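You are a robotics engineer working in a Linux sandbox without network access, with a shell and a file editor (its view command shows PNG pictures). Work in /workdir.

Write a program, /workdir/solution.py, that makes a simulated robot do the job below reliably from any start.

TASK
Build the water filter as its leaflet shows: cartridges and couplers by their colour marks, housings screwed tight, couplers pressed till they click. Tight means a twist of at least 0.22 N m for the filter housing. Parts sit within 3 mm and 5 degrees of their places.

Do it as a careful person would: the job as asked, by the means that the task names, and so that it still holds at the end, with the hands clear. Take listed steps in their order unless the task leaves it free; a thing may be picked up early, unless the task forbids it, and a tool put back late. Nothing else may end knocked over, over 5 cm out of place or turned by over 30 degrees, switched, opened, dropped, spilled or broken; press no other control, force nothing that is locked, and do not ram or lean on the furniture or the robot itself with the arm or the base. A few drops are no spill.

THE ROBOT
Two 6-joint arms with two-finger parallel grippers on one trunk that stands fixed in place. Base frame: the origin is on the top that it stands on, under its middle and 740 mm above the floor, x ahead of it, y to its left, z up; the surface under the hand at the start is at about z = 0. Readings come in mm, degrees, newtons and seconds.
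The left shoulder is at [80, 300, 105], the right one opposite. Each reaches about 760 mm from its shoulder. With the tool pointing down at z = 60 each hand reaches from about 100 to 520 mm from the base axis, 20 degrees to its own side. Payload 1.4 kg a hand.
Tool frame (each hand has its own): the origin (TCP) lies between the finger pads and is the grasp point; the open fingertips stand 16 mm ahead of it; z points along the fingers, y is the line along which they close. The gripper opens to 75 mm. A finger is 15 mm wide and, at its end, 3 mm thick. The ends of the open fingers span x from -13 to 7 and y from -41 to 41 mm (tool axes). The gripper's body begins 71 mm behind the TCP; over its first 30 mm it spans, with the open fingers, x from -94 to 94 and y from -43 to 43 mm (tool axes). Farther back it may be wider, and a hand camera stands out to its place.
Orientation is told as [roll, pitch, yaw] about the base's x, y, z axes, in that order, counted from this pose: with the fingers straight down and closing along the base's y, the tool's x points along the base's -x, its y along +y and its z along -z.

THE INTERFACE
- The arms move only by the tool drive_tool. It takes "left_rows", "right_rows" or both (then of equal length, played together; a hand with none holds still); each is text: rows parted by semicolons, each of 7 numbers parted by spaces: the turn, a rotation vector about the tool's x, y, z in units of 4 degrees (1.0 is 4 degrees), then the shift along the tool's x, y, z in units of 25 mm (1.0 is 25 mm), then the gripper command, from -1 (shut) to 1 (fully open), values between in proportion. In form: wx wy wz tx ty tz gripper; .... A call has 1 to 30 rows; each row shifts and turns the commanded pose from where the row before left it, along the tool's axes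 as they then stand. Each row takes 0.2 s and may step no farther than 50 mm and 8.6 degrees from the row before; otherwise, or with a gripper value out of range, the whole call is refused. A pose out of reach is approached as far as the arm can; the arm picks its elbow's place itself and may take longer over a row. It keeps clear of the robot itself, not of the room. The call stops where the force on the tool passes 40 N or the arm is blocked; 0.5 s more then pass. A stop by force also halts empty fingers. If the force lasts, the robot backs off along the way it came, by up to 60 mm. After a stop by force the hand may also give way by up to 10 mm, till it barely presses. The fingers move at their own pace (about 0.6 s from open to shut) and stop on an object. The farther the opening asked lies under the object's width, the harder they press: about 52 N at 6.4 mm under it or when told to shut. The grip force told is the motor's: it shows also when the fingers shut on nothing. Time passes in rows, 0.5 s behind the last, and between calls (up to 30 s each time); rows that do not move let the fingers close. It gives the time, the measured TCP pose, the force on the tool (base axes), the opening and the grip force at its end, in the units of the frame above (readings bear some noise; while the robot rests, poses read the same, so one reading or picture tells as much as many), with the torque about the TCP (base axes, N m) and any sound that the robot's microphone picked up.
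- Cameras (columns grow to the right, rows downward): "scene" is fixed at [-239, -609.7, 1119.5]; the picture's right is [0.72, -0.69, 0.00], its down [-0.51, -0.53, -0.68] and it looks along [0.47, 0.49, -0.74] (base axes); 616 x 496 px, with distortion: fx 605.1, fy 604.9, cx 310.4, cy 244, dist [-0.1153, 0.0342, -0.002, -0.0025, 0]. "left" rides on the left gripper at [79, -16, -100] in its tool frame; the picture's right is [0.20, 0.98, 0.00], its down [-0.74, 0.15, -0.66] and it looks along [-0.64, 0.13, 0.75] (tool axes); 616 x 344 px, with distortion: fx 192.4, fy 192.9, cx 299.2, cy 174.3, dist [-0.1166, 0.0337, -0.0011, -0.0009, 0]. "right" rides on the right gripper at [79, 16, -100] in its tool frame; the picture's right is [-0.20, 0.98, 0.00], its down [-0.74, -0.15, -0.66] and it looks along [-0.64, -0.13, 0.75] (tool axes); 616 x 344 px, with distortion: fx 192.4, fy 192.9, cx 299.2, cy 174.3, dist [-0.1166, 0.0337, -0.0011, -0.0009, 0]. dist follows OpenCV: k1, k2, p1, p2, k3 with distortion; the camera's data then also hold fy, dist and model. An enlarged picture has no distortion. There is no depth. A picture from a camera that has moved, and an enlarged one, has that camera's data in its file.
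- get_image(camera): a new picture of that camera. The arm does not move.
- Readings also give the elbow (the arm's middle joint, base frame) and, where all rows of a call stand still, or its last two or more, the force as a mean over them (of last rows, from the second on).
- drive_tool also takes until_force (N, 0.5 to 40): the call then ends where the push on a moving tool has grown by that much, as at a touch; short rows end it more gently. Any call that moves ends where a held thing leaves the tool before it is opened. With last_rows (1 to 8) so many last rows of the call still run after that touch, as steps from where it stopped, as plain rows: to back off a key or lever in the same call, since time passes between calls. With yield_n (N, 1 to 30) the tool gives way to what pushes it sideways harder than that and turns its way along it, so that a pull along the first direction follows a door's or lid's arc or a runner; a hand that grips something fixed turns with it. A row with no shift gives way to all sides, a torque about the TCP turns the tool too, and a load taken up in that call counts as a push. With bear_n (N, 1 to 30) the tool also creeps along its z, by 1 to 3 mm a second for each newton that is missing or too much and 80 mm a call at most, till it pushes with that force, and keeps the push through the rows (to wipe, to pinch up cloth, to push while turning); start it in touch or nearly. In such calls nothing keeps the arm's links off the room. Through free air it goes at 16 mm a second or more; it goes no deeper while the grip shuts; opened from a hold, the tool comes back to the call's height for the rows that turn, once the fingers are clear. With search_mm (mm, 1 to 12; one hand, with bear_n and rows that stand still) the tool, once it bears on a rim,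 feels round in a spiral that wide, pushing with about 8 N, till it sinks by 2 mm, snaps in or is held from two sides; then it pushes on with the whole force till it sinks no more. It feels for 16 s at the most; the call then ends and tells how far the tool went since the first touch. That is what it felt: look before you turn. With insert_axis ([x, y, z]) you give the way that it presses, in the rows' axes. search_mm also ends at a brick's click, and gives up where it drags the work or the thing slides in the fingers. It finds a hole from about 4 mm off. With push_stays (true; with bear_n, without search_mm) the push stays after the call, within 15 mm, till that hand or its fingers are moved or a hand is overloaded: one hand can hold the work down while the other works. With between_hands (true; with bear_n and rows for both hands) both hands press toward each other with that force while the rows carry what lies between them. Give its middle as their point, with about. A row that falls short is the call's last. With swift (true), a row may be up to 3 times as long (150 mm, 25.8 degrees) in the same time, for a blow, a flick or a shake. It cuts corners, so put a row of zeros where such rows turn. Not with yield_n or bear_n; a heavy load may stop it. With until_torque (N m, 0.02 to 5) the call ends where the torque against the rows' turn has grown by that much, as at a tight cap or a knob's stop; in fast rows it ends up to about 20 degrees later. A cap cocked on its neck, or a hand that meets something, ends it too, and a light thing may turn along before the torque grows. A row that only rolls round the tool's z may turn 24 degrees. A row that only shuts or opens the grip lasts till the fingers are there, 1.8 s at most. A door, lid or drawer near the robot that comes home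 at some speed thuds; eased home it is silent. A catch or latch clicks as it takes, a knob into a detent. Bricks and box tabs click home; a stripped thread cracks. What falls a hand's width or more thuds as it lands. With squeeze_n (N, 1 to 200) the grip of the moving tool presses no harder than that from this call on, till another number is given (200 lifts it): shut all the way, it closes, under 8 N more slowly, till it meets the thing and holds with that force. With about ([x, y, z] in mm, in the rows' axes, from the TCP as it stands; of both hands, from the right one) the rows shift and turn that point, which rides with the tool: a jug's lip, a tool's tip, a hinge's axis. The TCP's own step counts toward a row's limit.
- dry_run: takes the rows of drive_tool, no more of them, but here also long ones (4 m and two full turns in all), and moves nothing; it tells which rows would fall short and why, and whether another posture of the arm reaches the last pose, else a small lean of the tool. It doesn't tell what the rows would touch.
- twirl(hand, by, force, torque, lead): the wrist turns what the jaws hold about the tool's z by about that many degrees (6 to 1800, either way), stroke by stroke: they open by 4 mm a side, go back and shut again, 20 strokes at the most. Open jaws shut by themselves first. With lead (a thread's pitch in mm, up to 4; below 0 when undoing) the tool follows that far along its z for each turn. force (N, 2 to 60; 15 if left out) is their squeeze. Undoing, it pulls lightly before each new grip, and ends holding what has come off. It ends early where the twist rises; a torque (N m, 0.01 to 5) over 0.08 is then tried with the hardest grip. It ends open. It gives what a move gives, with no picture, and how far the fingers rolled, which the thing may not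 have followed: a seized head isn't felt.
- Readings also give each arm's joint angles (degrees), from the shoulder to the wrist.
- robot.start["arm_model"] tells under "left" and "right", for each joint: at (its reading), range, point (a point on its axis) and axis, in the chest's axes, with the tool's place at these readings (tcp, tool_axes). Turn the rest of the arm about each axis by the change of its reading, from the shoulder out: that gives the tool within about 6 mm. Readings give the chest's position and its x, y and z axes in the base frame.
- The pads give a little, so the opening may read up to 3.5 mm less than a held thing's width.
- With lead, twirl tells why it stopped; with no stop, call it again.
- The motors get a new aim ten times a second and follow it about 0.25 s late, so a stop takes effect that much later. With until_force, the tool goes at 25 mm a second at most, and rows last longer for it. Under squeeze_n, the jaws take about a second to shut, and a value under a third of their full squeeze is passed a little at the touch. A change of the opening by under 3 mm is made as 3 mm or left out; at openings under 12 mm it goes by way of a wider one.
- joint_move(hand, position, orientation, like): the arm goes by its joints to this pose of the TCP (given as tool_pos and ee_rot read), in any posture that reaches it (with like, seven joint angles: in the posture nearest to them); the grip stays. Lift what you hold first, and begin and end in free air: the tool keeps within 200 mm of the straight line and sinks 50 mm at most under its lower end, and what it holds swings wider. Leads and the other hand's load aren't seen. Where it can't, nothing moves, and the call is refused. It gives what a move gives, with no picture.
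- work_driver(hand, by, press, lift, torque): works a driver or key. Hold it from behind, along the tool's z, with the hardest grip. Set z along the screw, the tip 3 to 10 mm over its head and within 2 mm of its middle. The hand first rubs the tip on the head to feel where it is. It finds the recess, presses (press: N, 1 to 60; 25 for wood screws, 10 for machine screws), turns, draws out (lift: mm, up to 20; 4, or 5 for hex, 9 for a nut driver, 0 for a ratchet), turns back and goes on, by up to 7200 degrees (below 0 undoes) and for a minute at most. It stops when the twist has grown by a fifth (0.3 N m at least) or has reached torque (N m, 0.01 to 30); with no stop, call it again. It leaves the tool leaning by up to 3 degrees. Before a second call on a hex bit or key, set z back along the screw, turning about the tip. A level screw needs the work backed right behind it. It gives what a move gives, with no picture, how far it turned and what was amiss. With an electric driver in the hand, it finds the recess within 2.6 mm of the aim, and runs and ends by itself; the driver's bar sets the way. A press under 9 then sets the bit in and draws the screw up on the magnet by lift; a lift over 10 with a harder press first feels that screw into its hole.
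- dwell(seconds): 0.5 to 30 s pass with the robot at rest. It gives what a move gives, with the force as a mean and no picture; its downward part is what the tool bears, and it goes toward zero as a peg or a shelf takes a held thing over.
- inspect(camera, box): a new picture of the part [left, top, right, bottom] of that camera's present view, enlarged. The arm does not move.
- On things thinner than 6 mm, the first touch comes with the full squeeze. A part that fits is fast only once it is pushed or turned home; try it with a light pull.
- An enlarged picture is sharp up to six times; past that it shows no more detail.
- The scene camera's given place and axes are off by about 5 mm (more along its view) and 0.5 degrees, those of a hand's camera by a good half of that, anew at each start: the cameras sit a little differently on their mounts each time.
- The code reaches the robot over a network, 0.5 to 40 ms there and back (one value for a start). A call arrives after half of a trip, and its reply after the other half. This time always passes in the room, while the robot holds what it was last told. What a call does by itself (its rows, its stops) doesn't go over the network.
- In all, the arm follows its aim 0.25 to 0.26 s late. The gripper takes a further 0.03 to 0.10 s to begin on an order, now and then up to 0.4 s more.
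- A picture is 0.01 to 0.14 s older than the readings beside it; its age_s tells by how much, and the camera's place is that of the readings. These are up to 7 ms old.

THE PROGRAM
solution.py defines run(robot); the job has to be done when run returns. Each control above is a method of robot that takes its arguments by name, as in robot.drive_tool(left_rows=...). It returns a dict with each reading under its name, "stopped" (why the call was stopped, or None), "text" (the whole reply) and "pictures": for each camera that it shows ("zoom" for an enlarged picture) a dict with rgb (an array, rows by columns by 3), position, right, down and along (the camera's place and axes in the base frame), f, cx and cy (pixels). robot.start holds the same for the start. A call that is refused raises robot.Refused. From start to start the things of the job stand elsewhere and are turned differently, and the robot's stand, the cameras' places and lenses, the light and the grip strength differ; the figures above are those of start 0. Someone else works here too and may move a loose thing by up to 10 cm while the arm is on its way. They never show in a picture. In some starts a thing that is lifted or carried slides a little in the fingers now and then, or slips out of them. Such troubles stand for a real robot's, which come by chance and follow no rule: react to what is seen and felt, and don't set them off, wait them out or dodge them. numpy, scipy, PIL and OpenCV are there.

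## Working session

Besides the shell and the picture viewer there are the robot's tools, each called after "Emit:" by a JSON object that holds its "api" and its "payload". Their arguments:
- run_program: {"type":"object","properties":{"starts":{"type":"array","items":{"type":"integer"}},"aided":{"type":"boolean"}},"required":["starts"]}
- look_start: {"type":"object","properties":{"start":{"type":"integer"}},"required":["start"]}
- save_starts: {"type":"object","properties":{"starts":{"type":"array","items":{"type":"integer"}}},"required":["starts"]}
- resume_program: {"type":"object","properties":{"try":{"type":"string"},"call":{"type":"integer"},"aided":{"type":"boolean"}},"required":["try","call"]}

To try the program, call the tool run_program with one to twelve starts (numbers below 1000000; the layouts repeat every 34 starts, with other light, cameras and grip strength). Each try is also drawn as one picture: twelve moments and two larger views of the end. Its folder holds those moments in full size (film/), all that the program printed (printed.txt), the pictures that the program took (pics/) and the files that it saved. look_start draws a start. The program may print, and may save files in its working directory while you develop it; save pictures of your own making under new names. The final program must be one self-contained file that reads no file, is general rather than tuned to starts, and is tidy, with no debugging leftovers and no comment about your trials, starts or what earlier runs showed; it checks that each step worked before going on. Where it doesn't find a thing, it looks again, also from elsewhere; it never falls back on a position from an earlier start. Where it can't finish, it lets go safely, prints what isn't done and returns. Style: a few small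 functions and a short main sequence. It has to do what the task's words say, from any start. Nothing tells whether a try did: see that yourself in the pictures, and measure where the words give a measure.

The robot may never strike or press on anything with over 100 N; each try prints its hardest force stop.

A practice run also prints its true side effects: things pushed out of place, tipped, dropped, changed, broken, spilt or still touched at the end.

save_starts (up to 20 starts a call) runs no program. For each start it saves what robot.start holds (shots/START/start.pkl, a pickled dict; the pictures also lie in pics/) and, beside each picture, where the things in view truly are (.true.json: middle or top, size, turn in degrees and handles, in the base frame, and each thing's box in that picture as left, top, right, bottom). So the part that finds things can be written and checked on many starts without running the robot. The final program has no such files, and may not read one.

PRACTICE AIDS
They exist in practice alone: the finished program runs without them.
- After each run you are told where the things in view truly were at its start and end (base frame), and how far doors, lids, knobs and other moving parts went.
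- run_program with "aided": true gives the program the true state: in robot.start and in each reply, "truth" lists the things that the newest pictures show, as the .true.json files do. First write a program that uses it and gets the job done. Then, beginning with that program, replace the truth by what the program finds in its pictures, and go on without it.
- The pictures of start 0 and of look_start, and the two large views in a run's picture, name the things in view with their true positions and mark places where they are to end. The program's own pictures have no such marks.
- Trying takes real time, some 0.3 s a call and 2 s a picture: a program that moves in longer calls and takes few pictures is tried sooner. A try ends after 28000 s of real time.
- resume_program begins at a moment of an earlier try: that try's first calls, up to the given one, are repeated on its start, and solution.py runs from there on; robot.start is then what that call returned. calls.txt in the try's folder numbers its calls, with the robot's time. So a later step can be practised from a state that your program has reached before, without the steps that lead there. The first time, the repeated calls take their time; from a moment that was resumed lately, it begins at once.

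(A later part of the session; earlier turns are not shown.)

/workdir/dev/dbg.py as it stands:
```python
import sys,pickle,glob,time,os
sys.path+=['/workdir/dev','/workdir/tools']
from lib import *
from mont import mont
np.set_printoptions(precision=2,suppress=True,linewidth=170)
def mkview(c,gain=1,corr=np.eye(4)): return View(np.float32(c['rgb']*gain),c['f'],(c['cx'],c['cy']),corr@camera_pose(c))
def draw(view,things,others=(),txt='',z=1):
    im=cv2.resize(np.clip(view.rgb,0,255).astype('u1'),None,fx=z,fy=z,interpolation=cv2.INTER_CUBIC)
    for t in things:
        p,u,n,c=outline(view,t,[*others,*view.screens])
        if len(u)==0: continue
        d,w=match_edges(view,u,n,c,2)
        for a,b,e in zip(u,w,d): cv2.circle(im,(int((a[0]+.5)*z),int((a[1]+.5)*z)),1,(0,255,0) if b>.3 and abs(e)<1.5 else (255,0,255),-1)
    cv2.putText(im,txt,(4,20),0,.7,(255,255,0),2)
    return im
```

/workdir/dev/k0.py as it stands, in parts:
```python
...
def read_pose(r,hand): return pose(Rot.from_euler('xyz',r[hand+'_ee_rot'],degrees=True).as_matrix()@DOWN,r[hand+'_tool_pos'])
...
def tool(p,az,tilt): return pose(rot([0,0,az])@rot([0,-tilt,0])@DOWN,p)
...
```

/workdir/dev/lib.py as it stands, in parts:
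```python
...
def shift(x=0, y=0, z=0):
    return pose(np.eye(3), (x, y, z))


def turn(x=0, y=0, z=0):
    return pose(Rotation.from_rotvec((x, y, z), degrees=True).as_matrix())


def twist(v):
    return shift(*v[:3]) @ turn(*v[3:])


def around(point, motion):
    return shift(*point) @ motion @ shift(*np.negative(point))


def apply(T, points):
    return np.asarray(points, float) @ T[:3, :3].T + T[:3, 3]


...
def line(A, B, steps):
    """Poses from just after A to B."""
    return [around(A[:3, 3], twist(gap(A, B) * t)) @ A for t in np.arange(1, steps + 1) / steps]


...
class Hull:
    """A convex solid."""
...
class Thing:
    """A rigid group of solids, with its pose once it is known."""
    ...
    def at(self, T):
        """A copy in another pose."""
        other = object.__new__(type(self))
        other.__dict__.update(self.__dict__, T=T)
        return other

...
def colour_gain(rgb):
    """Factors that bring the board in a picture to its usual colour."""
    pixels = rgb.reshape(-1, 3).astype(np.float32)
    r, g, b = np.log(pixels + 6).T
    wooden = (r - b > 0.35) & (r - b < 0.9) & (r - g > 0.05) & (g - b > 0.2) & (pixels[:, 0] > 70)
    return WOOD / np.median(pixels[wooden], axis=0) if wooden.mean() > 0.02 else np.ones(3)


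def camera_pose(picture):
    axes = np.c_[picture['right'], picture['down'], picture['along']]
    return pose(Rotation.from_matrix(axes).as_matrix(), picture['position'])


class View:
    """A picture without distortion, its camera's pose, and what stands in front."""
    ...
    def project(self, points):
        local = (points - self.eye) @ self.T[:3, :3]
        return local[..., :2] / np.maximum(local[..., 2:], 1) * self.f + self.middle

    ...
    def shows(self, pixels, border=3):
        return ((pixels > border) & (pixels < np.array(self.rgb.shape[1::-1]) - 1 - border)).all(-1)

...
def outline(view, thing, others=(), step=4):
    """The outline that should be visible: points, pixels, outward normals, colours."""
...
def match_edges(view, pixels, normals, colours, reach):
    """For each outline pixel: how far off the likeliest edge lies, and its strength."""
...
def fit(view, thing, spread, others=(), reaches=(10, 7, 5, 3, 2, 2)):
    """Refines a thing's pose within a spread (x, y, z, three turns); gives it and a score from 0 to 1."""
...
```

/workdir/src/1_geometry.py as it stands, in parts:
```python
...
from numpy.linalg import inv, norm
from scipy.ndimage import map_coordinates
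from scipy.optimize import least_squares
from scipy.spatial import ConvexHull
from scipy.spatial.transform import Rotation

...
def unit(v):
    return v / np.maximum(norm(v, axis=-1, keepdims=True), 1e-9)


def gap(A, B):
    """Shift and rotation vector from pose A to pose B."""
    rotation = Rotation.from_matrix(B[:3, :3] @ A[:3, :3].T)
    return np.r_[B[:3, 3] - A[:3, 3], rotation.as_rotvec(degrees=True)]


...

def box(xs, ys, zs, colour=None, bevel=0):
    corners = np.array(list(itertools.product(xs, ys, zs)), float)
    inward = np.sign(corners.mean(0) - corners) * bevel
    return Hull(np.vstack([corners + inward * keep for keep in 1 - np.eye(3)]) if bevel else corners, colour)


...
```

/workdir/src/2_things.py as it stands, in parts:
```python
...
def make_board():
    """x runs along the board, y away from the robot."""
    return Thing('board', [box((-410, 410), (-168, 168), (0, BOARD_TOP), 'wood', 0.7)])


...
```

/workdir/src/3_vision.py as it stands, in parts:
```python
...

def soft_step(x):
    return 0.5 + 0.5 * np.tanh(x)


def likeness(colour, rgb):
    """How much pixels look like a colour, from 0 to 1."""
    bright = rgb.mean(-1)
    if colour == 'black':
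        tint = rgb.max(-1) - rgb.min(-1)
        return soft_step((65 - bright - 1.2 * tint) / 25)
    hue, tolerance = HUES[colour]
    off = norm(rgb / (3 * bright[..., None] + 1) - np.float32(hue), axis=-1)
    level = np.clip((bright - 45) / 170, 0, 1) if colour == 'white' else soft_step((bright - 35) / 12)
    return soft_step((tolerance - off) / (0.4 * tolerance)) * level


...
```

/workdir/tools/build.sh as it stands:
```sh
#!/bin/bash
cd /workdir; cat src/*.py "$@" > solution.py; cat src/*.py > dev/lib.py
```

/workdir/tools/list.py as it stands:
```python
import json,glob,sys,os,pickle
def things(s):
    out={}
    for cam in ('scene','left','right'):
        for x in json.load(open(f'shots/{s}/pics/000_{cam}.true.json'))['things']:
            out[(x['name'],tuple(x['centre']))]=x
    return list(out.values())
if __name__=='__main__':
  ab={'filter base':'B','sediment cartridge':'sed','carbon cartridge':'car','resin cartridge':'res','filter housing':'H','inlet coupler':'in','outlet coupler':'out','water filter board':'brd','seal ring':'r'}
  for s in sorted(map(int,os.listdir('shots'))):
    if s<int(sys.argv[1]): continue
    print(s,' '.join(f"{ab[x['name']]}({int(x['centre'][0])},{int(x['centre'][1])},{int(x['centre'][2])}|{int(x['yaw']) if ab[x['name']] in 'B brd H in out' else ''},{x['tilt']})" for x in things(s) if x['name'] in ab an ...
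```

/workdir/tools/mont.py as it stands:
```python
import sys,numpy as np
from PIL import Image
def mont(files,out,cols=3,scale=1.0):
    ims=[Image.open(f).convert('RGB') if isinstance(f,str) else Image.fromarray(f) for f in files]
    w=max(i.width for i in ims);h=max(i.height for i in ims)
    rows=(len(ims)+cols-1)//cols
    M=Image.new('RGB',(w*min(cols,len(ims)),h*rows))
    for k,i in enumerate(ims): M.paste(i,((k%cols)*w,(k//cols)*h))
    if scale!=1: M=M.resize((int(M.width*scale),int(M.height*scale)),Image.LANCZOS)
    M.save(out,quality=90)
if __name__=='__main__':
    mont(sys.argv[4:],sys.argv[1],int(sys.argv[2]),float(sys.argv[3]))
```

View /workdir/pics/a.jpg

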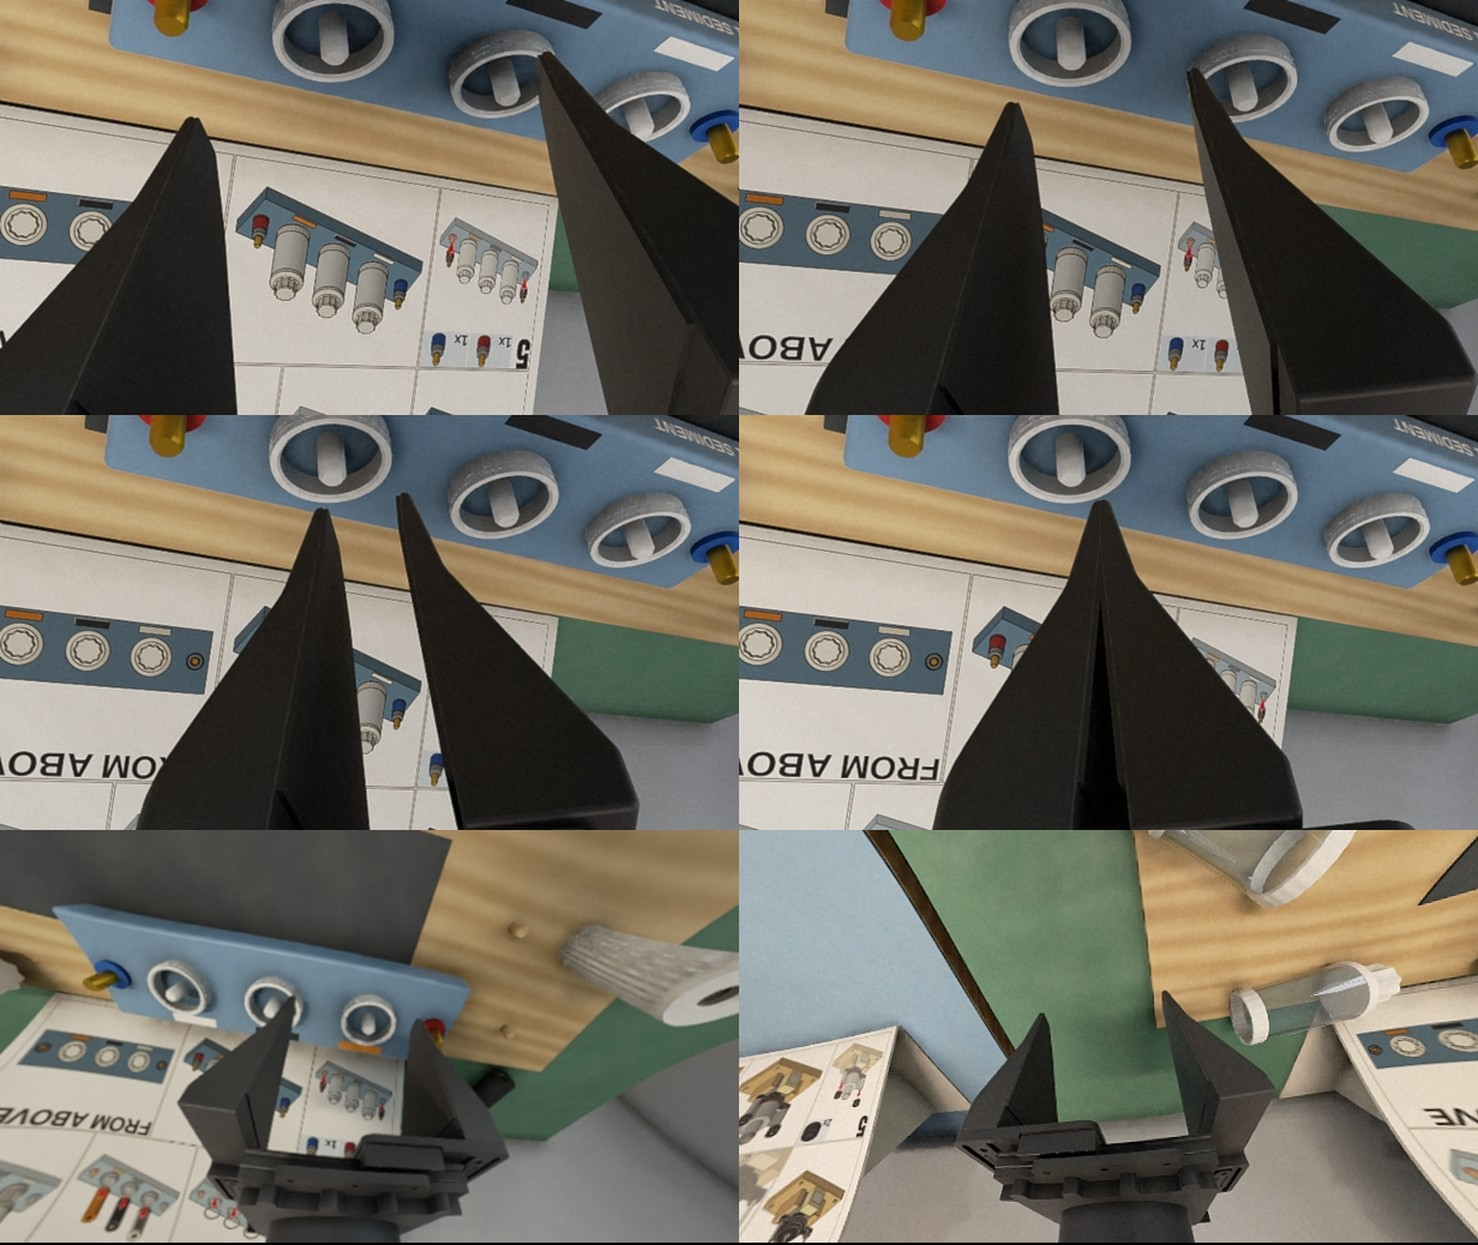

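```bash
cd /workdir; cat > dev/b5.py <<'E'
from dbg import *
import k0
def fingers(o,d):
    zt,xt,tt,zk,tk,zr,tr,xr,xe,xs=d; S=[]
    for s in (-1,1):
        sec=lambda z,x,t,x2=None:[(xe,s*o/2,z),(x,s*o/2,z),(xe,s*(o/2+t),z),(x if x2 is None else x2,s*(o/2+t),z)]
        xk=xt+(xr-xt)*(zt-zk)/(zt-zr)+xs
        S+=[Hull(sec(zt,xt,tt)+sec(zk,xk,tk,xt),'black'),Hull(sec(zk,xk,tk,xt)+sec(zr,xr,tr,xt)+sec(zr-10,xr,tr,xt),'black')]
    return Thing('fingers',S)
log,steps=pickle.load(open('runs/007_start3/log.pkl','rb'))
V=[(mkview(c,1,inv(T)),o) for (T,c),o in zip(log[-4:],(74.9,36.9,15.1,0))]
def undist(c,T):
    K=np.array([[c['f'],0,c['cx']],[0,c['fy'],c['cy']],[0,0,1]]); K2=np.array([[400,0,308],[0,400,150],[0,0,1.]])
    m=cv2.initUndistortRectifyMap(K,np.array(c['dist']),None,K2,(616,346),cv2.CV_32FC1)
    return View(np.float32(cv2.remap(c['rgb'],*m,cv2.INTER_CUBIC)),400,(308,150),inv(T)@camera_pose(c))
if __name__=='__main__':
  d=np.array([16,-4,1.5,-3,5,-55,27,-65,7,0.]); x=np.zeros(3)
  def E(p,reach):
    out=[]
    for v,o in V:
        t=fingers(o,p[:10]).at(shift(*p[10:])); P,u,n,c=outline(v,t); off,w=match_edges(v,u,n,c,reach); out.append((w*np.exp(-.5*(off/reach*2.5)**2)).mean())
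    return np.mean(out)
  p=np.r_[d,x]
  from scipy.optimize import minimize
  free=[1,2,3,4,5,6,7,9,10,11,12]; sc=np.array([2,1,3,1,3,2,5,2,2,2,2.])
  for reach in (20,10,5,3):
    def f(y):
        q=p.copy(); q[free]+=y*sc; return -E(q,reach)+.0005*(y**2).sum()
    r=minimize(f,np.zeros(11),method='Nelder-Mead',options=dict(initial_simplex=np.vstack([np.zeros(11),np.eye(11)*min(1,reach/10)]),maxfev=500))
    p[free]+=r.x*sc; print(reach,r.fun,p,flush=True)
  ims=[draw(v,[fingers(o,p[:10]).at(shift(*p[10:]))]) for v,o in V]
  O={h:[] for h in k0.SIDE}
  for s in range(34):
    if s==10: continue
    r=pickle.load(open(f'shots/{s}/start.pkl','rb'))
    for h in k0.SIDE:
        v=undist(r['pictures'][h],k0.read_pose(r,h)); t,sc=fit(v,fingers(75,p[:10]).at(np.eye(4)),(3,3,3,.01,.01,.01),(),(20,14,10,7,5,3,2,2)); O[h].append(np.r_[t.T[:3,3],sc])
        if s==5: ims.append(draw(v,[t]))
  for h in O: print(h,np.median(O[h],0),np.std(O[h],0),np.min(O[h],0),np.max(O[h],0))
  print(O['right'][3])
  mont(ims,'pics/a.jpg',2,1)
E
time python3 dev/b5.py
```

```text
20 -0.8661551381060341 [ 16.    -5.26   2.29  -7.71   6.   -52.4   24.   -61.81   7.     0.17   3.35   2.09  -5.13]
10 -0.7948131924942253 [ 16.    -7.1    2.06  -9.24   6.18 -52.62  24.01 -54.99   7.    -1.65   3.56   2.02  -4.96]
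5 -0.6377715024051743 [ 16.    -6.98   2.06  -9.54   6.26 -52.28  23.85 -54.05   7.    -1.98   3.45   1.93  -4.82]
3 -0.5047358238503372 [ 16.    -5.92   1.83 -10.33   6.27 -51.89  23.78 -51.01   7.    -4.54   3.63   1.93  -4.89]
left [ 0.33 -0.4  -1.79  0.42] [2.54 1.83 2.6  0.07] [-4.85 -3.82 -8.33  0.3 ] [5.48 3.04 5.76 0.57]
right [ 0.78  0.13 -4.37  0.55] [3.11 1.91 3.35 0.04] [ -5.49  -3.65 -10.18   0.47] [5.54 4.07 4.43 0.6 ]
[ 4.35  2.22 -4.95  0.58]
real	0m59.276s
user	0m58.743s
sys	0m0.875s
```

View /workdir/pics/a.jpg

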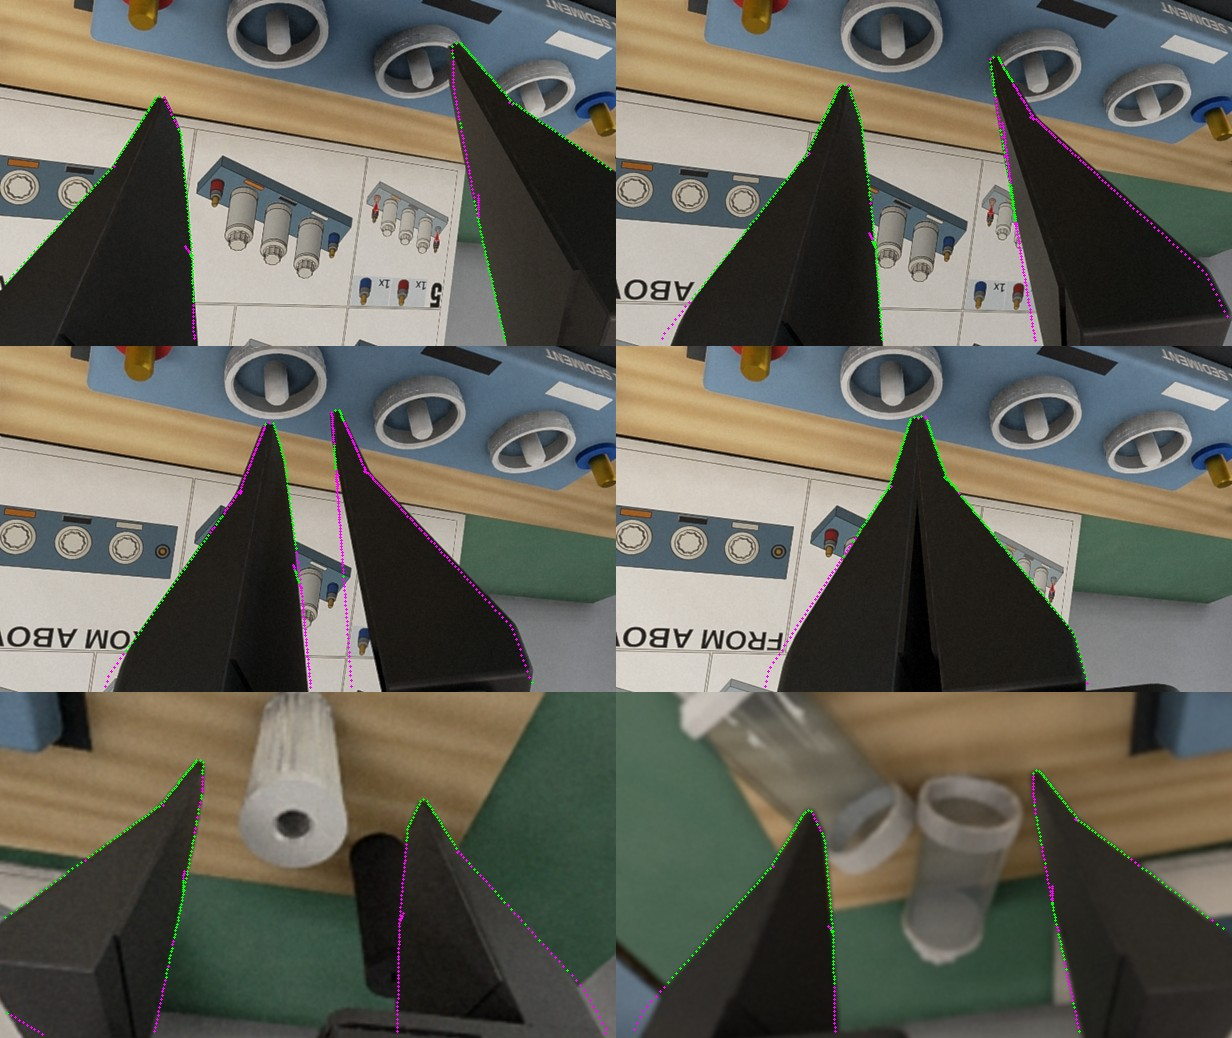

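```bash
cd /workdir; python3 - <<'E'
s=open('src/3_vision.py').read()
s=s.replace("""    if colour == 'black':
        tint = rgb.max(-1) - rgb.min(-1)
        return soft_step((65 - bright - 1.2 * tint) / 25)
""","""    if colour in SHADES:
        level, purity, softness = SHADES[colour]
        return soft_step((level - bright - purity * np.ptp(rgb, axis=-1)) / softness)
""").replace("\n\n\ndef soft_step","\nSHADES = {'black': (65, 1.2, 25), 'dark': (115, 2.5, 45)}\n\n\ndef soft_step")
open('src/3_vision.py','w').write(s)
E
tools/build.sh; cat > dev/b6.py <<'E'
from b5 import *
from scipy.spatial import cKDTree
def fingers(o,d):
    zt,xt,tt,zk,tk,zr,tr,xr,xe,xk,e=d; S=[]
    for s in (-1,1):
        sec=lambda z,x,t:[(xe,s*(o/2+e),z),(x,s*(o/2+e),z),(xe,s*(o/2+t),z),(xt,s*(o/2+t),z)]
        S+=[Hull(sec(zt,xt,tt)+sec(zk,xk,tk),'dark'),Hull(sec(zk,xk,tk)+sec(zr,xr,tr),'dark')]
    return Thing('fingers',S)
W=[(v,o,0) for v,o in V]; k=1
for s in range(0,34,2):
    if s==10: continue
    r=pickle.load(open(f'shots/{s}/start.pkl','rb'))
    for h in k0.SIDE: W.append((undist(r['pictures'][h],k0.read_pose(r,h)),r[h+'_opening'],k)); k+=1
d=np.array([16,-5,1.8,-10,6.2,-45,21,-55,7,-24,0.]); X=np.zeros((k,6)); X[0,:3]=3.6,2,-4.9
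free=[1,2,3,4,6,7,9,10]
def pose_of(x): return around((79,0,-100),twist(x))
for i,(v,o,j) in enumerate(W[4:]): X[j,:3]=fit(v,fingers(o,d).at(np.eye(4)),(3,3,3,.01,.01,.01),(),(20,14,10,7,5,3))[0].T[:3,3]
for reach in (10,7,5,4,3,3,2,2,2):
    n=len(free)+6*k; H=np.zeros((n,n)); g=np.zeros(n); sc=[]
    for v,o,j in W:
        P,u,nn,c=outline(v,fingers(o,d).at(pose_of(X[j]))); off,w=match_edges(v,u,nn,c,reach); e=u+off[:,None]*nn
        w=w*(apply(inv(pose_of(X[j])),P)[:,2]>-42)
        def res(d,x):
            P,u,m,c=outline(v,fingers(o,d).at(pose_of(x))); i=cKDTree(np.c_[u,m*20]).query(np.c_[e,nn*20])[1]; return ((u[i]-e)*m[i]).sum(1)
        r0=res(d,X[j]); J=np.zeros((len(r0),n))
        for a,f in enumerate(free): J[:,a]=(res(d+.1*np.eye(11)[f],X[j])-r0)/.1
        for a in range(6): J[:,len(free)+6*j+a]=(res(d,X[j]+.03*np.eye(6)[a])-r0)/.03
        w=w/(1+(2*r0/reach)**2)**2*(np.abs(J).max(1)<30)*(3 if j==0 else 1); H+=J.T*w@J; g+=J.T@(w*r0); sc.append(np.median(abs(r0)))
    pr=np.r_[np.zeros(len(free)),np.tile(1/np.array([3,3,3,.3,.3,.3])**2,k)]*3
    st=np.linalg.solve(H+np.diag(pr+.01),g+pr*np.r_[np.zeros(len(free)),X.ravel()]); d[free]-=st[:len(free)]; X-=st[len(free):].reshape(-1,6)
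    print(reach,d,np.mean(sc),sc[:4]*np.ones(1))
print(X[0],'\n',X[1::2].mean(0),X[2::2].mean(0),X[1:].std(0))
mont([draw(v,[fingers(o,d).at(pose_of(X[j]))]) for v,o,j in W[:6]],'pics/a.jpg',3,1)
E
time python3 dev/b6.py
```

```text
10 [ 16.    -5.77   2.16  -9.06   6.23 -45.    20.74 -48.19   7.   -24.77   0.08] 1.4056508513528787 [1.3  1.81 2.25 1.11]
7 [ 16.    -5.72   2.19  -8.67   6.05 -45.    20.46 -47.98   7.   -25.09   0.1 ] 0.9843110156726826 [1.06 1.13 1.72 2.1 ]
5 [ 16.    -5.78   2.2   -8.66   6.01 -45.    20.33 -47.97   7.   -25.12   0.11] 0.9624535221244326 [0.88 0.92 1.65 2.03]
4 [ 16.    -5.76   2.19  -8.79   6.01 -45.    20.29 -47.96   7.   -25.15   0.13] 0.951185101979515 [0.86 0.9  1.53 2.07]
3 [ 16.    -5.78   2.18  -9.07   6.05 -45.    20.28 -48.05   7.   -25.27   0.16] 0.9249383079715903 [0.8  0.79 1.45 2.07]
3 [ 16.    -5.8    2.18  -9.31   6.11 -45.    20.31 -48.15   7.   -25.39   0.18] 0.925688326436404 [0.85 0.82 1.29 2.34]
2 [ 16.    -5.79   2.2   -9.6    6.22 -45.    20.39 -48.42   7.   -25.5    0.19] 0.8783677146485498 [0.82 0.85 1.22 1.56]
2 [ 16.    -5.78   2.23  -9.85   6.35 -45.    20.51 -48.77   7.   -25.59   0.2 ] 0.8586417991318721 [0.8  0.79 1.07 1.5 ]
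2 [ 16.    -5.72   2.29 -10.02   6.5  -45.    20.65 -49.19   7.   -25.55   0.19] 0.8373657670850257 [0.72 0.82 1.04 1.64]
[ 2.55  2.5  -1.73  0.5  -0.03  0.05] 
 [ 0.21  0.02 -0.47 -0.01  0.01  0.07] [-0.2  -0.87 -1.42  0.14 -0.04 -0.13] [2.76 1.7  2.29 0.15 0.08 0.13]
real	0m24.775s
user	0m46.678s
sys	0m0.295s
```

```bash
cd /workdir
cat > src/4_arm.py <<'E'
# ---------------------------------------------------------- arms and cameras

LOW = np.array([-148, -88, 2, -88, 2, -118])
HIGH = np.array([173, 118, 175, 88, 178, 118])
FRICTION = np.array([0.45, 1.25, 1.1, 1.1, 1.0, 0.9])     # how far a moving joint trails its aim
DOWN = np.diag([-1.0, 1, -1, 1])
OPEN = 75
FINGER = np.array([(4, 1, 14, 2), (-3, 1, 14, 2), (4, 2, 6, 3), (-10, 2, 6, 3), (3, 3, -4, 4), (-8, 3, -4, 4),
                   (-19, 2, -5, 4), (1, 4, -16, 7), (-12, 4, -16, 7), (-26, 3, -16, 6), (-2, 7, -32, 10),
                   (-20, 6, -32, 9), (-37, 4, -32, 7), (-5, 12, -52, 15), (-30, 10, -52, 14), (-55, 7, -52, 12),
                   (-80, 6, -62, 12)], float)                # balls: x, y, z, radius


def hinge(axis, angle):
    """Poses turned about a coordinate axis."""
    T, i, j = np.tile(np.eye(4), np.shape(angle) + (1, 1)), (axis + 1) % 3, (axis + 2) % 3
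    T[..., i, i] = T[..., j, j] = np.cos(np.radians(angle))
    T[..., j, i] = np.sin(np.radians(angle))
    T[..., i, j] = -T[..., j, i]
    return T


def links(side, q):
    """Poses of the six links and the tool."""
    q = np.moveaxis(q, -1, 0)
    return list(itertools.accumulate([
        shift(60, 300 * side, 105) @ hinge(2, -side * q[0]), shift(20) @ hinge(1, q[1]), shift(z=264) @ hinge(1, q[2]),
        shift(-60, 0, 245) @ hinge(1, q[3]), shift(z=74) @ hinge(0, side * (90 - q[4])), hinge(2, -side * q[5]),
        shift(44, 0, 166)], np.matmul))


def joints(side, T):
    """Joint angles for tool poses; NaN where there are none."""
    x, y, z, _ = np.moveaxis(T @ (-44, 0, -166, 1) - (60, 300 * side, 105, 0), -1, 0)
    swing = np.arctan2(y, x)
    R = hinge(2, -np.degrees(swing)) @ T
    pitch = np.arctan2(R[..., 0, 2], R[..., 2, 2]) % (2 * np.pi)
    out, up, forearm = np.hypot(x, y) - 20 - 74 * np.sin(pitch), z - 74 * np.cos(pitch), np.hypot(60, 245)
    cosine = (out ** 2 + up ** 2 - 264 ** 2 - forearm ** 2) / (2 * 264 * forearm)
    bend = np.arccos(np.where(abs(cosine) < 1, cosine, np.nan))
    shoulder = np.arctan2(out, up) - np.arctan2(forearm * np.sin(bend), 264 + forearm * np.cos(bend))
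    elbow = bend + np.arctan2(60, 245)
    return np.degrees(np.stack([-side * swing, shoulder, elbow, pitch - shoulder - elbow,
                                np.pi / 2 + side * np.arcsin(R[..., 1, 2].clip(-1, 1)),
                                -side * np.arctan2(R[..., 1, 0], R[..., 1, 1])], -1))


def leeway(q):
    """Degrees left to the nearest joint limit or a stretched elbow; negative out of reach."""
    return np.nan_to_num(np.minimum(np.minimum(q - LOW, HIGH - q).min(-1), (q[..., 2] - 24) / 2), nan=-1)


def moved(T, balls):
    """Balls (x, y, z, radius) carried by one pose or by many."""
    centres = balls[:, :3] @ np.swapaxes(T[..., :3, :3], -1, -2) + T[..., None, :3, 3]
    return np.concatenate([centres, np.broadcast_to(balls[:, 3:], centres[..., :1].shape)], -1)


def finger_balls(opening):
    return np.vstack([(FINGER + (0, opening / 2, 0, 0)) * (1, side, 1, 1) for side in (-1, 1)])


def make_fingers(opening):
    sections = ((16, -5.7, 2.3), (-10, -25.5, 6.4), (-45, -49, 20.6), (-58, -94, 27))       # z, x, thickness
    return Thing('fingers', [
        Hull([(x, side * (opening / 2 + y), z) for z, back, thick in sections[i:i + 2]
              for x, y in ((7, 0.2), (back, 0.2), (7, thick), (-5.7, thick))], 'dark' if i < 2 else None)
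        for side in (-1, 1) for i in range(3)], np.eye(4))


class Camera:
    """Takes enlarged pictures; fix turns the camera's reported place into its true one."""

    def __init__(self, robot, name):
        self.robot, self.name, self.lens = robot, name, robot.start['pictures'][name]
        self.size = np.array(self.lens['rgb'].shape[1::-1])
        self.T, self.fix, self.gain = camera_pose(self.lens), np.eye(4), colour_gain(self.lens['rgb'])

    def pixels(self, points, T=None):
        local = moved(inv(self.fix @ self.T if T is None else T), np.c_[points, np.zeros(len(points))])
        flat = local[..., :2] / np.maximum(local[..., 2:3], 1)
        square = np.minimum((flat ** 2).sum(-1, keepdims=True), 4)
        k1, k2 = self.lens['dist'][:2]
        return flat * (1 + k1 * square + k2 * square ** 2) * self.lens['f'] + (self.lens['cx'], self.lens['cy'])

    def covers(self, points, T=None):
        pixels = self.pixels(points, T)
        return ((pixels > 4) & (pixels < self.size - 4)).all(-1)

    def look(self, points, margin, screens=()):
        """A view of the points and of a margin around them."""
        pixels = self.pixels((points[:, None] + margin * np.vstack([np.eye(3), -np.eye(3)])).reshape(-1, 3))
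        low, high = np.clip([pixels.min(0), pixels.max(0)], 0, self.size)
        half = np.maximum(high - low, self.size / 6) / 2
        middle = np.clip((low + high) / 2, half, self.size - half)
        box = np.rint([*middle - half, *middle + half]).astype(int).tolist()
        picture = self.robot.inspect(camera=self.name, box=box)['pictures']['zoom']
        return View(np.float32(picture['rgb'] * self.gain), picture['f'], (picture['cx'], picture['cy']),
                    self.fix @ camera_pose(picture), screens)


class Arm:
    """One arm. Joint angles are as read; poses are true ones, as far as it is calibrated."""

    def __init__(self, robot, name, side):
        self.robot, self.name, self.side, self.camera = robot, name, side, Camera(robot, name)
        self.errors = np.zeros((4, 6))              # of the mount, the joints, their backlash, the flange
        self.lens = np.eye(4)                       # error of the camera's place on the hand
        self.lag = np.array([-FRICTION, FRICTION])  # when moving down, and up
        self.aim, self.width, self.held = joints(side, self.read(robot.start)), OPEN, None
        self.mount = inv(self.read(robot.start)) @ self.camera.T
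        self.palm = np.array([(x, y, -84, 17) for x in (-80, -55, -30, -5) for y in (-30, 0, 30)]
                             + [(-44, 0, z, 36) for z in (-112, -138)] + [(-44, 0, -166, 44)]
                             + [(x, -side * x / 5.3, -122, 15) for x in (5, 30, 55)] + [(85, -16 * side, -112, 23)], float)
        self.note(robot.start)

    def read(self, reply):
        axes = Rotation.from_euler('xyz', reply[f'{self.name}_ee_rot'], degrees=True).as_matrix()
        return pose(axes, reply[f'{self.name}_tool_pos']) @ DOWN

    def note(self, reply):
        reading = self.read(reply)
        self.reply, self.q, self.opening = reply, joints(self.side, reading), reply[f'{self.name}_opening']
        self.play = np.clip(2 * (self.aim - self.q) / FRICTION, -1, 1)
        self.T = self.pose(self.q, self.play)
        self.camera.T, self.camera.fix = reading @ self.mount, self.T @ self.lens @ inv(reading)

    def pose(self, q, play=0, errors=None):
        mount, offsets, backlash, flange = self.errors if errors is None else errors
        foot = around((60, 300 * self.side, 105), twist(mount))
        return foot @ links(self.side, q + offsets + backlash * play)[-1] @ twist(flange)

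    def solve(self, T, play=0):
        mount, offsets, backlash, flange = self.errors
        foot = around((60, 300 * self.side, 105), twist(mount))
        return joints(self.side, inv(foot) @ T @ inv(twist(flange))) - offsets - backlash * play

    def balls(self, q, opening):
        """Balls that fill the arm and its hand."""
        _, upper, fore, wrist, *_ = links(self.side, q + self.errors[1])
        return np.concatenate([
            moved(self.pose(q), np.vstack([finger_balls(opening), self.palm])),
            moved(wrist, np.array([(0, 0, 0, 46), (0, 0, 37, 42)])),
            moved(fore, np.array([(-15, 0, 0, 55)] + [(-60, 0, z, 40) for z in range(20, 221, 40)])),
            moved(upper, np.array([(0, 0, z, 48) for z in range(0, 241, 48)]))], -2)

    @property
    def body(self):
        return Thing(f'{self.name} arm', [Balls(self.balls(self.q, self.opening))], np.eye(4))

    def look(self, points, margin):
        self.note(self.robot.dwell(seconds=0.5))
        return self.camera.look(points, margin, [make_fingers(self.opening).at(self.T)])

    def rows(self, aims):
        """The rows that lead through these joint aims, and the aim after each."""
        path = [self.aim]
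        for aim in aims:
            step = gap(*links(self.side, np.array([path[-1], aim]))[-1])
            path += list(np.linspace(path[-1], aim, int(max(norm(step[:3]) / 46, norm(step[3:]) / 8)) + 2)[1:])
        poses = links(self.side, np.array(path))[-1]
        steps = [gap(np.eye(4), step) for step in inv(poses[:-1]) @ poses[1:]]
        grip = 2 * self.width / OPEN - 1
        return [' '.join(f'{v:.4f}' for v in (*s[3:] / 4, *s[:3] / 25, grip)) for s in steps], path[1:]

    def send(self, aims, **options):
        """Plays the aims; gives why it was stopped, if it was."""
        rows, path = self.rows(aims)
        for i in range(0, len(rows), 30):
            reply = self.robot.drive_tool(**{f'{self.name}_rows': ';'.join(rows[i:i + 30])}, **options)
            self.aim = path[i:i + 30][-1]
            self.note(reply)
            if reply['stopped']:
                return reply['stopped']

    def jump(self, q):
        """Goes by the joints; this also makes the robot's aim known again."""
        T = links(self.side, q)[-1] @ DOWN
        angles = Rotation.from_matrix(T[:3, :3]).as_euler('xyz', degrees=True)
        self.aim = q
        self.note(self.robot.joint_move(hand=self.name, position=T[:3, 3].tolist(), orientation=angles.tolist(),
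                                        like=np.insert(q, 2, 0).tolist()))

    def follow(self, path, **options):
        """Runs along joint positions, each joint led by as much as friction holds it back."""
        start, lead, aims = self.q, self.aim - self.q, []
        for before, q in zip([start, *path], path):
            lead = np.where(q - before > 0.04, self.lag[1], np.where(q - before < -0.04, self.lag[0], lead))
            aims.append(q + lead)
        return self.send(aims, **options)

    def grip(self, width, squeeze=200):
        self.width = width
        self.send([self.aim] * 3, squeeze_n=squeeze)


E
python3 - <<'E'
s=open('/workdir/src/1_geometry.py').read()
s=s.replace('''def box(xs''','''class Balls:
    """A cluster of balls, given as rows of x, y, z and radius."""

    def __init__(self, balls):
        self.centres, self.radii, self.colour = balls[:, :3], balls[:, 3], None
        self.points = np.vstack([self.centres + side * balls[:, 3:] for side in (-1, 1)])

    def hides(self, points, eye):
        ways, offsets = unit(points - eye), self.centres - eye
        along = np.minimum(ways @ offsets.T, norm(points - eye, axis=1)[:, None])
        return ((offsets ** 2).sum(1) - 2 * along * (ways @ offsets.T) + along ** 2 < self.radii ** 2).any(1)

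    def distance(self, points):
        return (cdist(points, self.centres) - self.radii).min(1)


def box(xs''').replace("from scipy.spatial.transform","from scipy.spatial.distance import cdist\nfrom scipy.spatial.transform").replace("from scipy.ndimage import map_coordinates\n","")
open('/workdir/src/1_geometry.py','w').write(s)
E
tools/build.sh; cat > dev/b7.py <<'E'
from dbg import *
q=np.array([[10,20,70,50,80,30.],[-20,-10,100,70,120,-90]])
print(joints(1,links(1,q)[-1]),joints(-1,links(-1,q)[-1]))
ims=[]
for f in sorted(glob.glob('runs/008*/log.pkl'))[:2]:
    sc,truth,tiles,close=pickle.load(open(f,'rb'))
    ims+=[t['rgb'] for t in tiles]
mont(ims,'pics/a.jpg',3,1)
E
python3 dev/b7.py
```

```text
[[ 10.  20.  70.  50.  80.  30.]
 [-20. -10. 100.  70. 120. -90.]] [[ 10.  20.  70.  50.  80.  30.]
 [-20. -10. 100.  70. 120. -90.]]
```

View /workdir/pics/a.jpg

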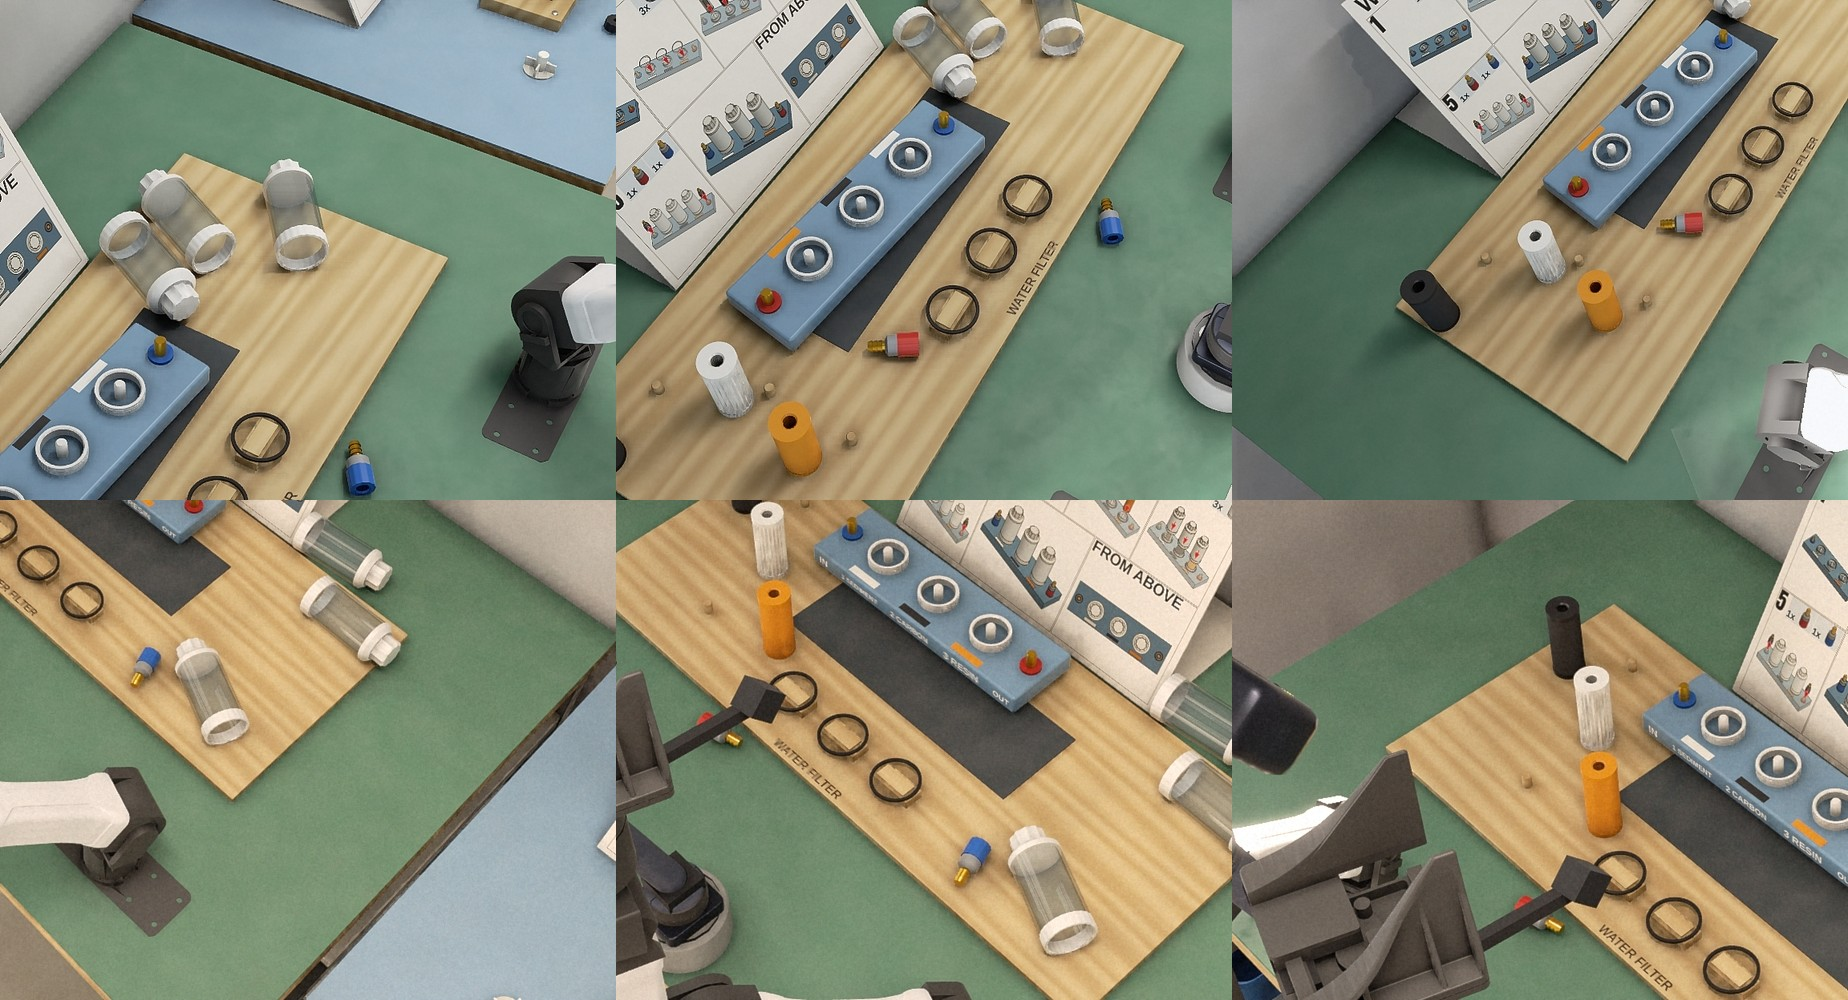

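```bash
cd /workdir; cat > dev/b8.py <<'E'
from dbg import *
# top-down mosaic of the board at a given height, using the true board pose to level the camera
f=sorted(glob.glob('runs/008*/log.pkl'))
ims=[]
for fn in f:
    sc,truth,tiles,close=pickle.load(open(fn,'rb')); g=colour_gain(sc['rgb'])
    b=[t for t in truth if 'board' in t['name']][0]; B=shift(*b['centre'][:2])@turn(z=b['yaw']); L=[t for t in truth if 'leaf' in t['name']][0]
    print(fn[9:16],apply(inv(B),L['centre']),L['yaw']-b['yaw'])
    if len(ims)>=3: continue
    out=np.zeros((400*2,900*2,3),'f4')
    for c in (tiles[0],tiles[2],tiles[1]):
        v=mkview(c,g); t,s=fit(v,make_board().at(B),(15,15,5,.5,.5,1),(),(20,14,10,7,5,3,2,2))
        X,Y=np.meshgrid(np.arange(-450,450,.5),np.arange(200,-200,-.5)); u=v.project(apply(t.T,np.dstack([X,Y,0*X+23.5])))
        im=cv2.remap(v.rgb,np.float32(u),None,cv2.INTER_CUBIC); m=v.shows(u); out[m]=im[m]
    out=out.clip(0,255).astype('u1')
    for x in range(-400,401,50): cv2.line(out,(900+2*x,0),(900+2*x,800),(255,0,255),1); cv2.putText(out,str(x),(902+2*x,790),0,.6,(255,255,0),2)
    for y in range(-150,200,50): cv2.line(out,(0,400-2*y),(1800,400-2*y),(255,0,255),1); cv2.putText(out,str(y),(2,398-2*y),0,.6,(255,255,0),2)
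    ims.append(out[:,:1400])
mont([ims[0],ims[2]],'pics/a.jpg',1,1)
E
python3 dev/b8.py
```

```text
Traceback (most recent call last):
  File "/workdir/dev/b8.py", line 7, in <module>
    b=[t for t in truth if 'board' in t['name']][0]; B=shift(*b['centre'][:2])@turn(z=b['yaw']); L=[t for t in truth if 'leaf' in t['name']][0]
      ~~~~~~~~~~~~~~~~~~~~~~~~~~~~~~~~~~~~~~~~~~^^^
IndexError: list index out of range
```

View /workdir/pics/a.jpg

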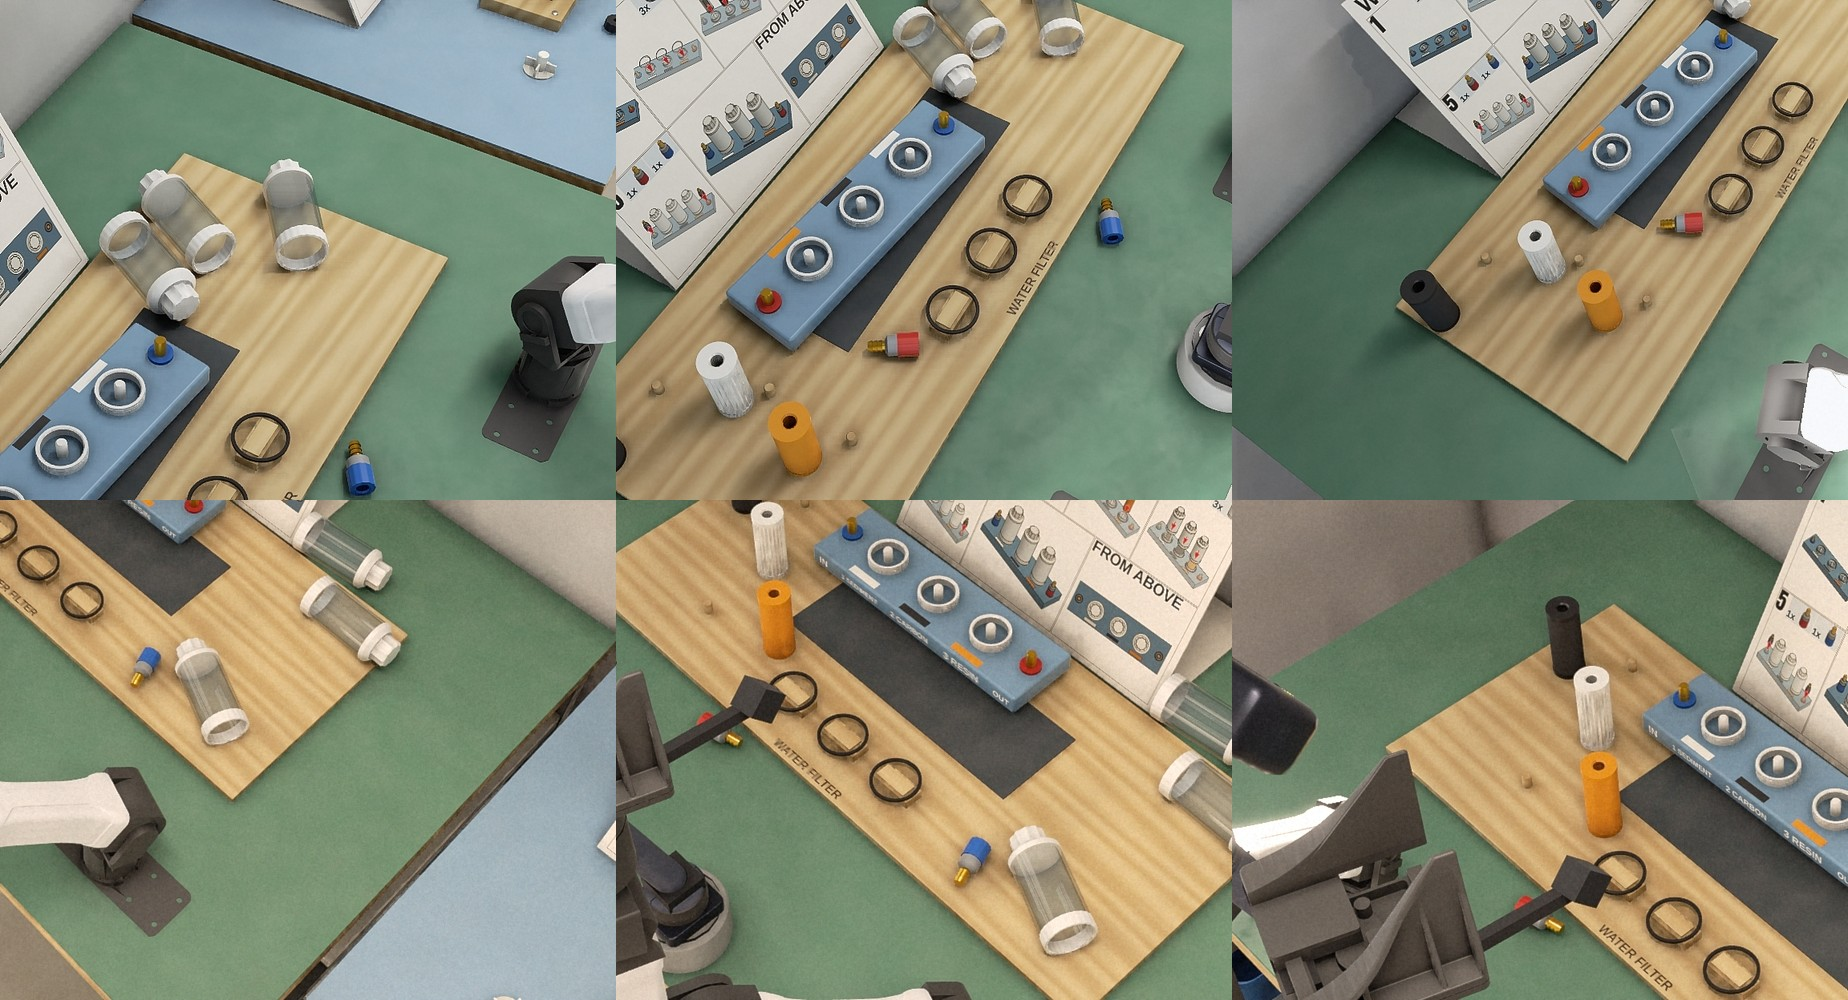

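```bash
cd /workdir; sed -i "s|    b=\[t for t in truth|    from list import things; truth=things(int(fn.split('start')[1].split('/')[0]))\n    b=[t for t in truth|" dev/b8.py; python3 dev/b8.py && python3 - <<'E'
import sys; sys.path+=['/workdir/dev']
from dbg import *
from list import things
for s in range(34):
    if s==10: continue
    T=things(s); b=[t for t in T if 'board' in t['name']][0]; B=shift(*b['centre'][:2])@turn(z=b['yaw']); L=[t for t in T if 'leaf' in t['name']][0]
    print(s,apply(inv(B),L['centre'])[:2].round(),L['yaw']-b['yaw'],end='; ')
E
```

```text
start14 [  0. 270. 133.] 0.0
start21 [  0. 270. 133.] 0.0
start23 [  0. 270. 133.] 0.0
start27 [ -7.96 283.9  133.  ] 1.0
start28 [ 21.93 290.43 133.  ] 1.0
start33 [  0. 270. 133.] 0.0
start7/ [  0. 270. 133.] 0.0
start8/ [ -1.96 289.08 133.  ] -1.0
0 [  0. 270.] 0.0; 1 [ 15. 279.] 0.0; 2 [-13. 273.] 0.0; 3 [ 36. 272.] 0.0; 4 [  0. 270.] 0.0; 5 [ 13. 282.] -2.0; 6 [  0. 270.] 0.0; 7 [  0. 270.] 0.0; 8 [ -2. 289.] -1.0; 9 [  0. 270.] 0.0; 11 [ 40. 278.] 0.0; 12 [  0. 270.] 0.0; 13 [-16. 296.] -1.0; 14 [  0. 270.] 0.0; 15 [  0. 270.] 0.0; 16 [-12. 288.] 2.0; 17 [  0. 270.] 0.0; 18 [-30. 292.] 1.0; 19 [  0. 270.] 0.0; 20 [ -4. 270.] 0.0; 21 [  0. 270.] 0.0; 22 [-22. 283.] 1.0; 23 [  0. 270.] 0.0; 24 [  0. 270.] 0.0; 25 [  0. 270.] 0.0; 26 [ 21. 288.] 0.0; 27 [ -8. 284.] 1.0; 28 [ 22. 290.] 1.0; 29 [ -1. 276.] 0.0; 30 [  0. 270.] 0.0; 31 [-14. 284.] 1.0; 32 [ 55. 293.] -3.0; 33 [  0. 270.] 0.0; 
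```

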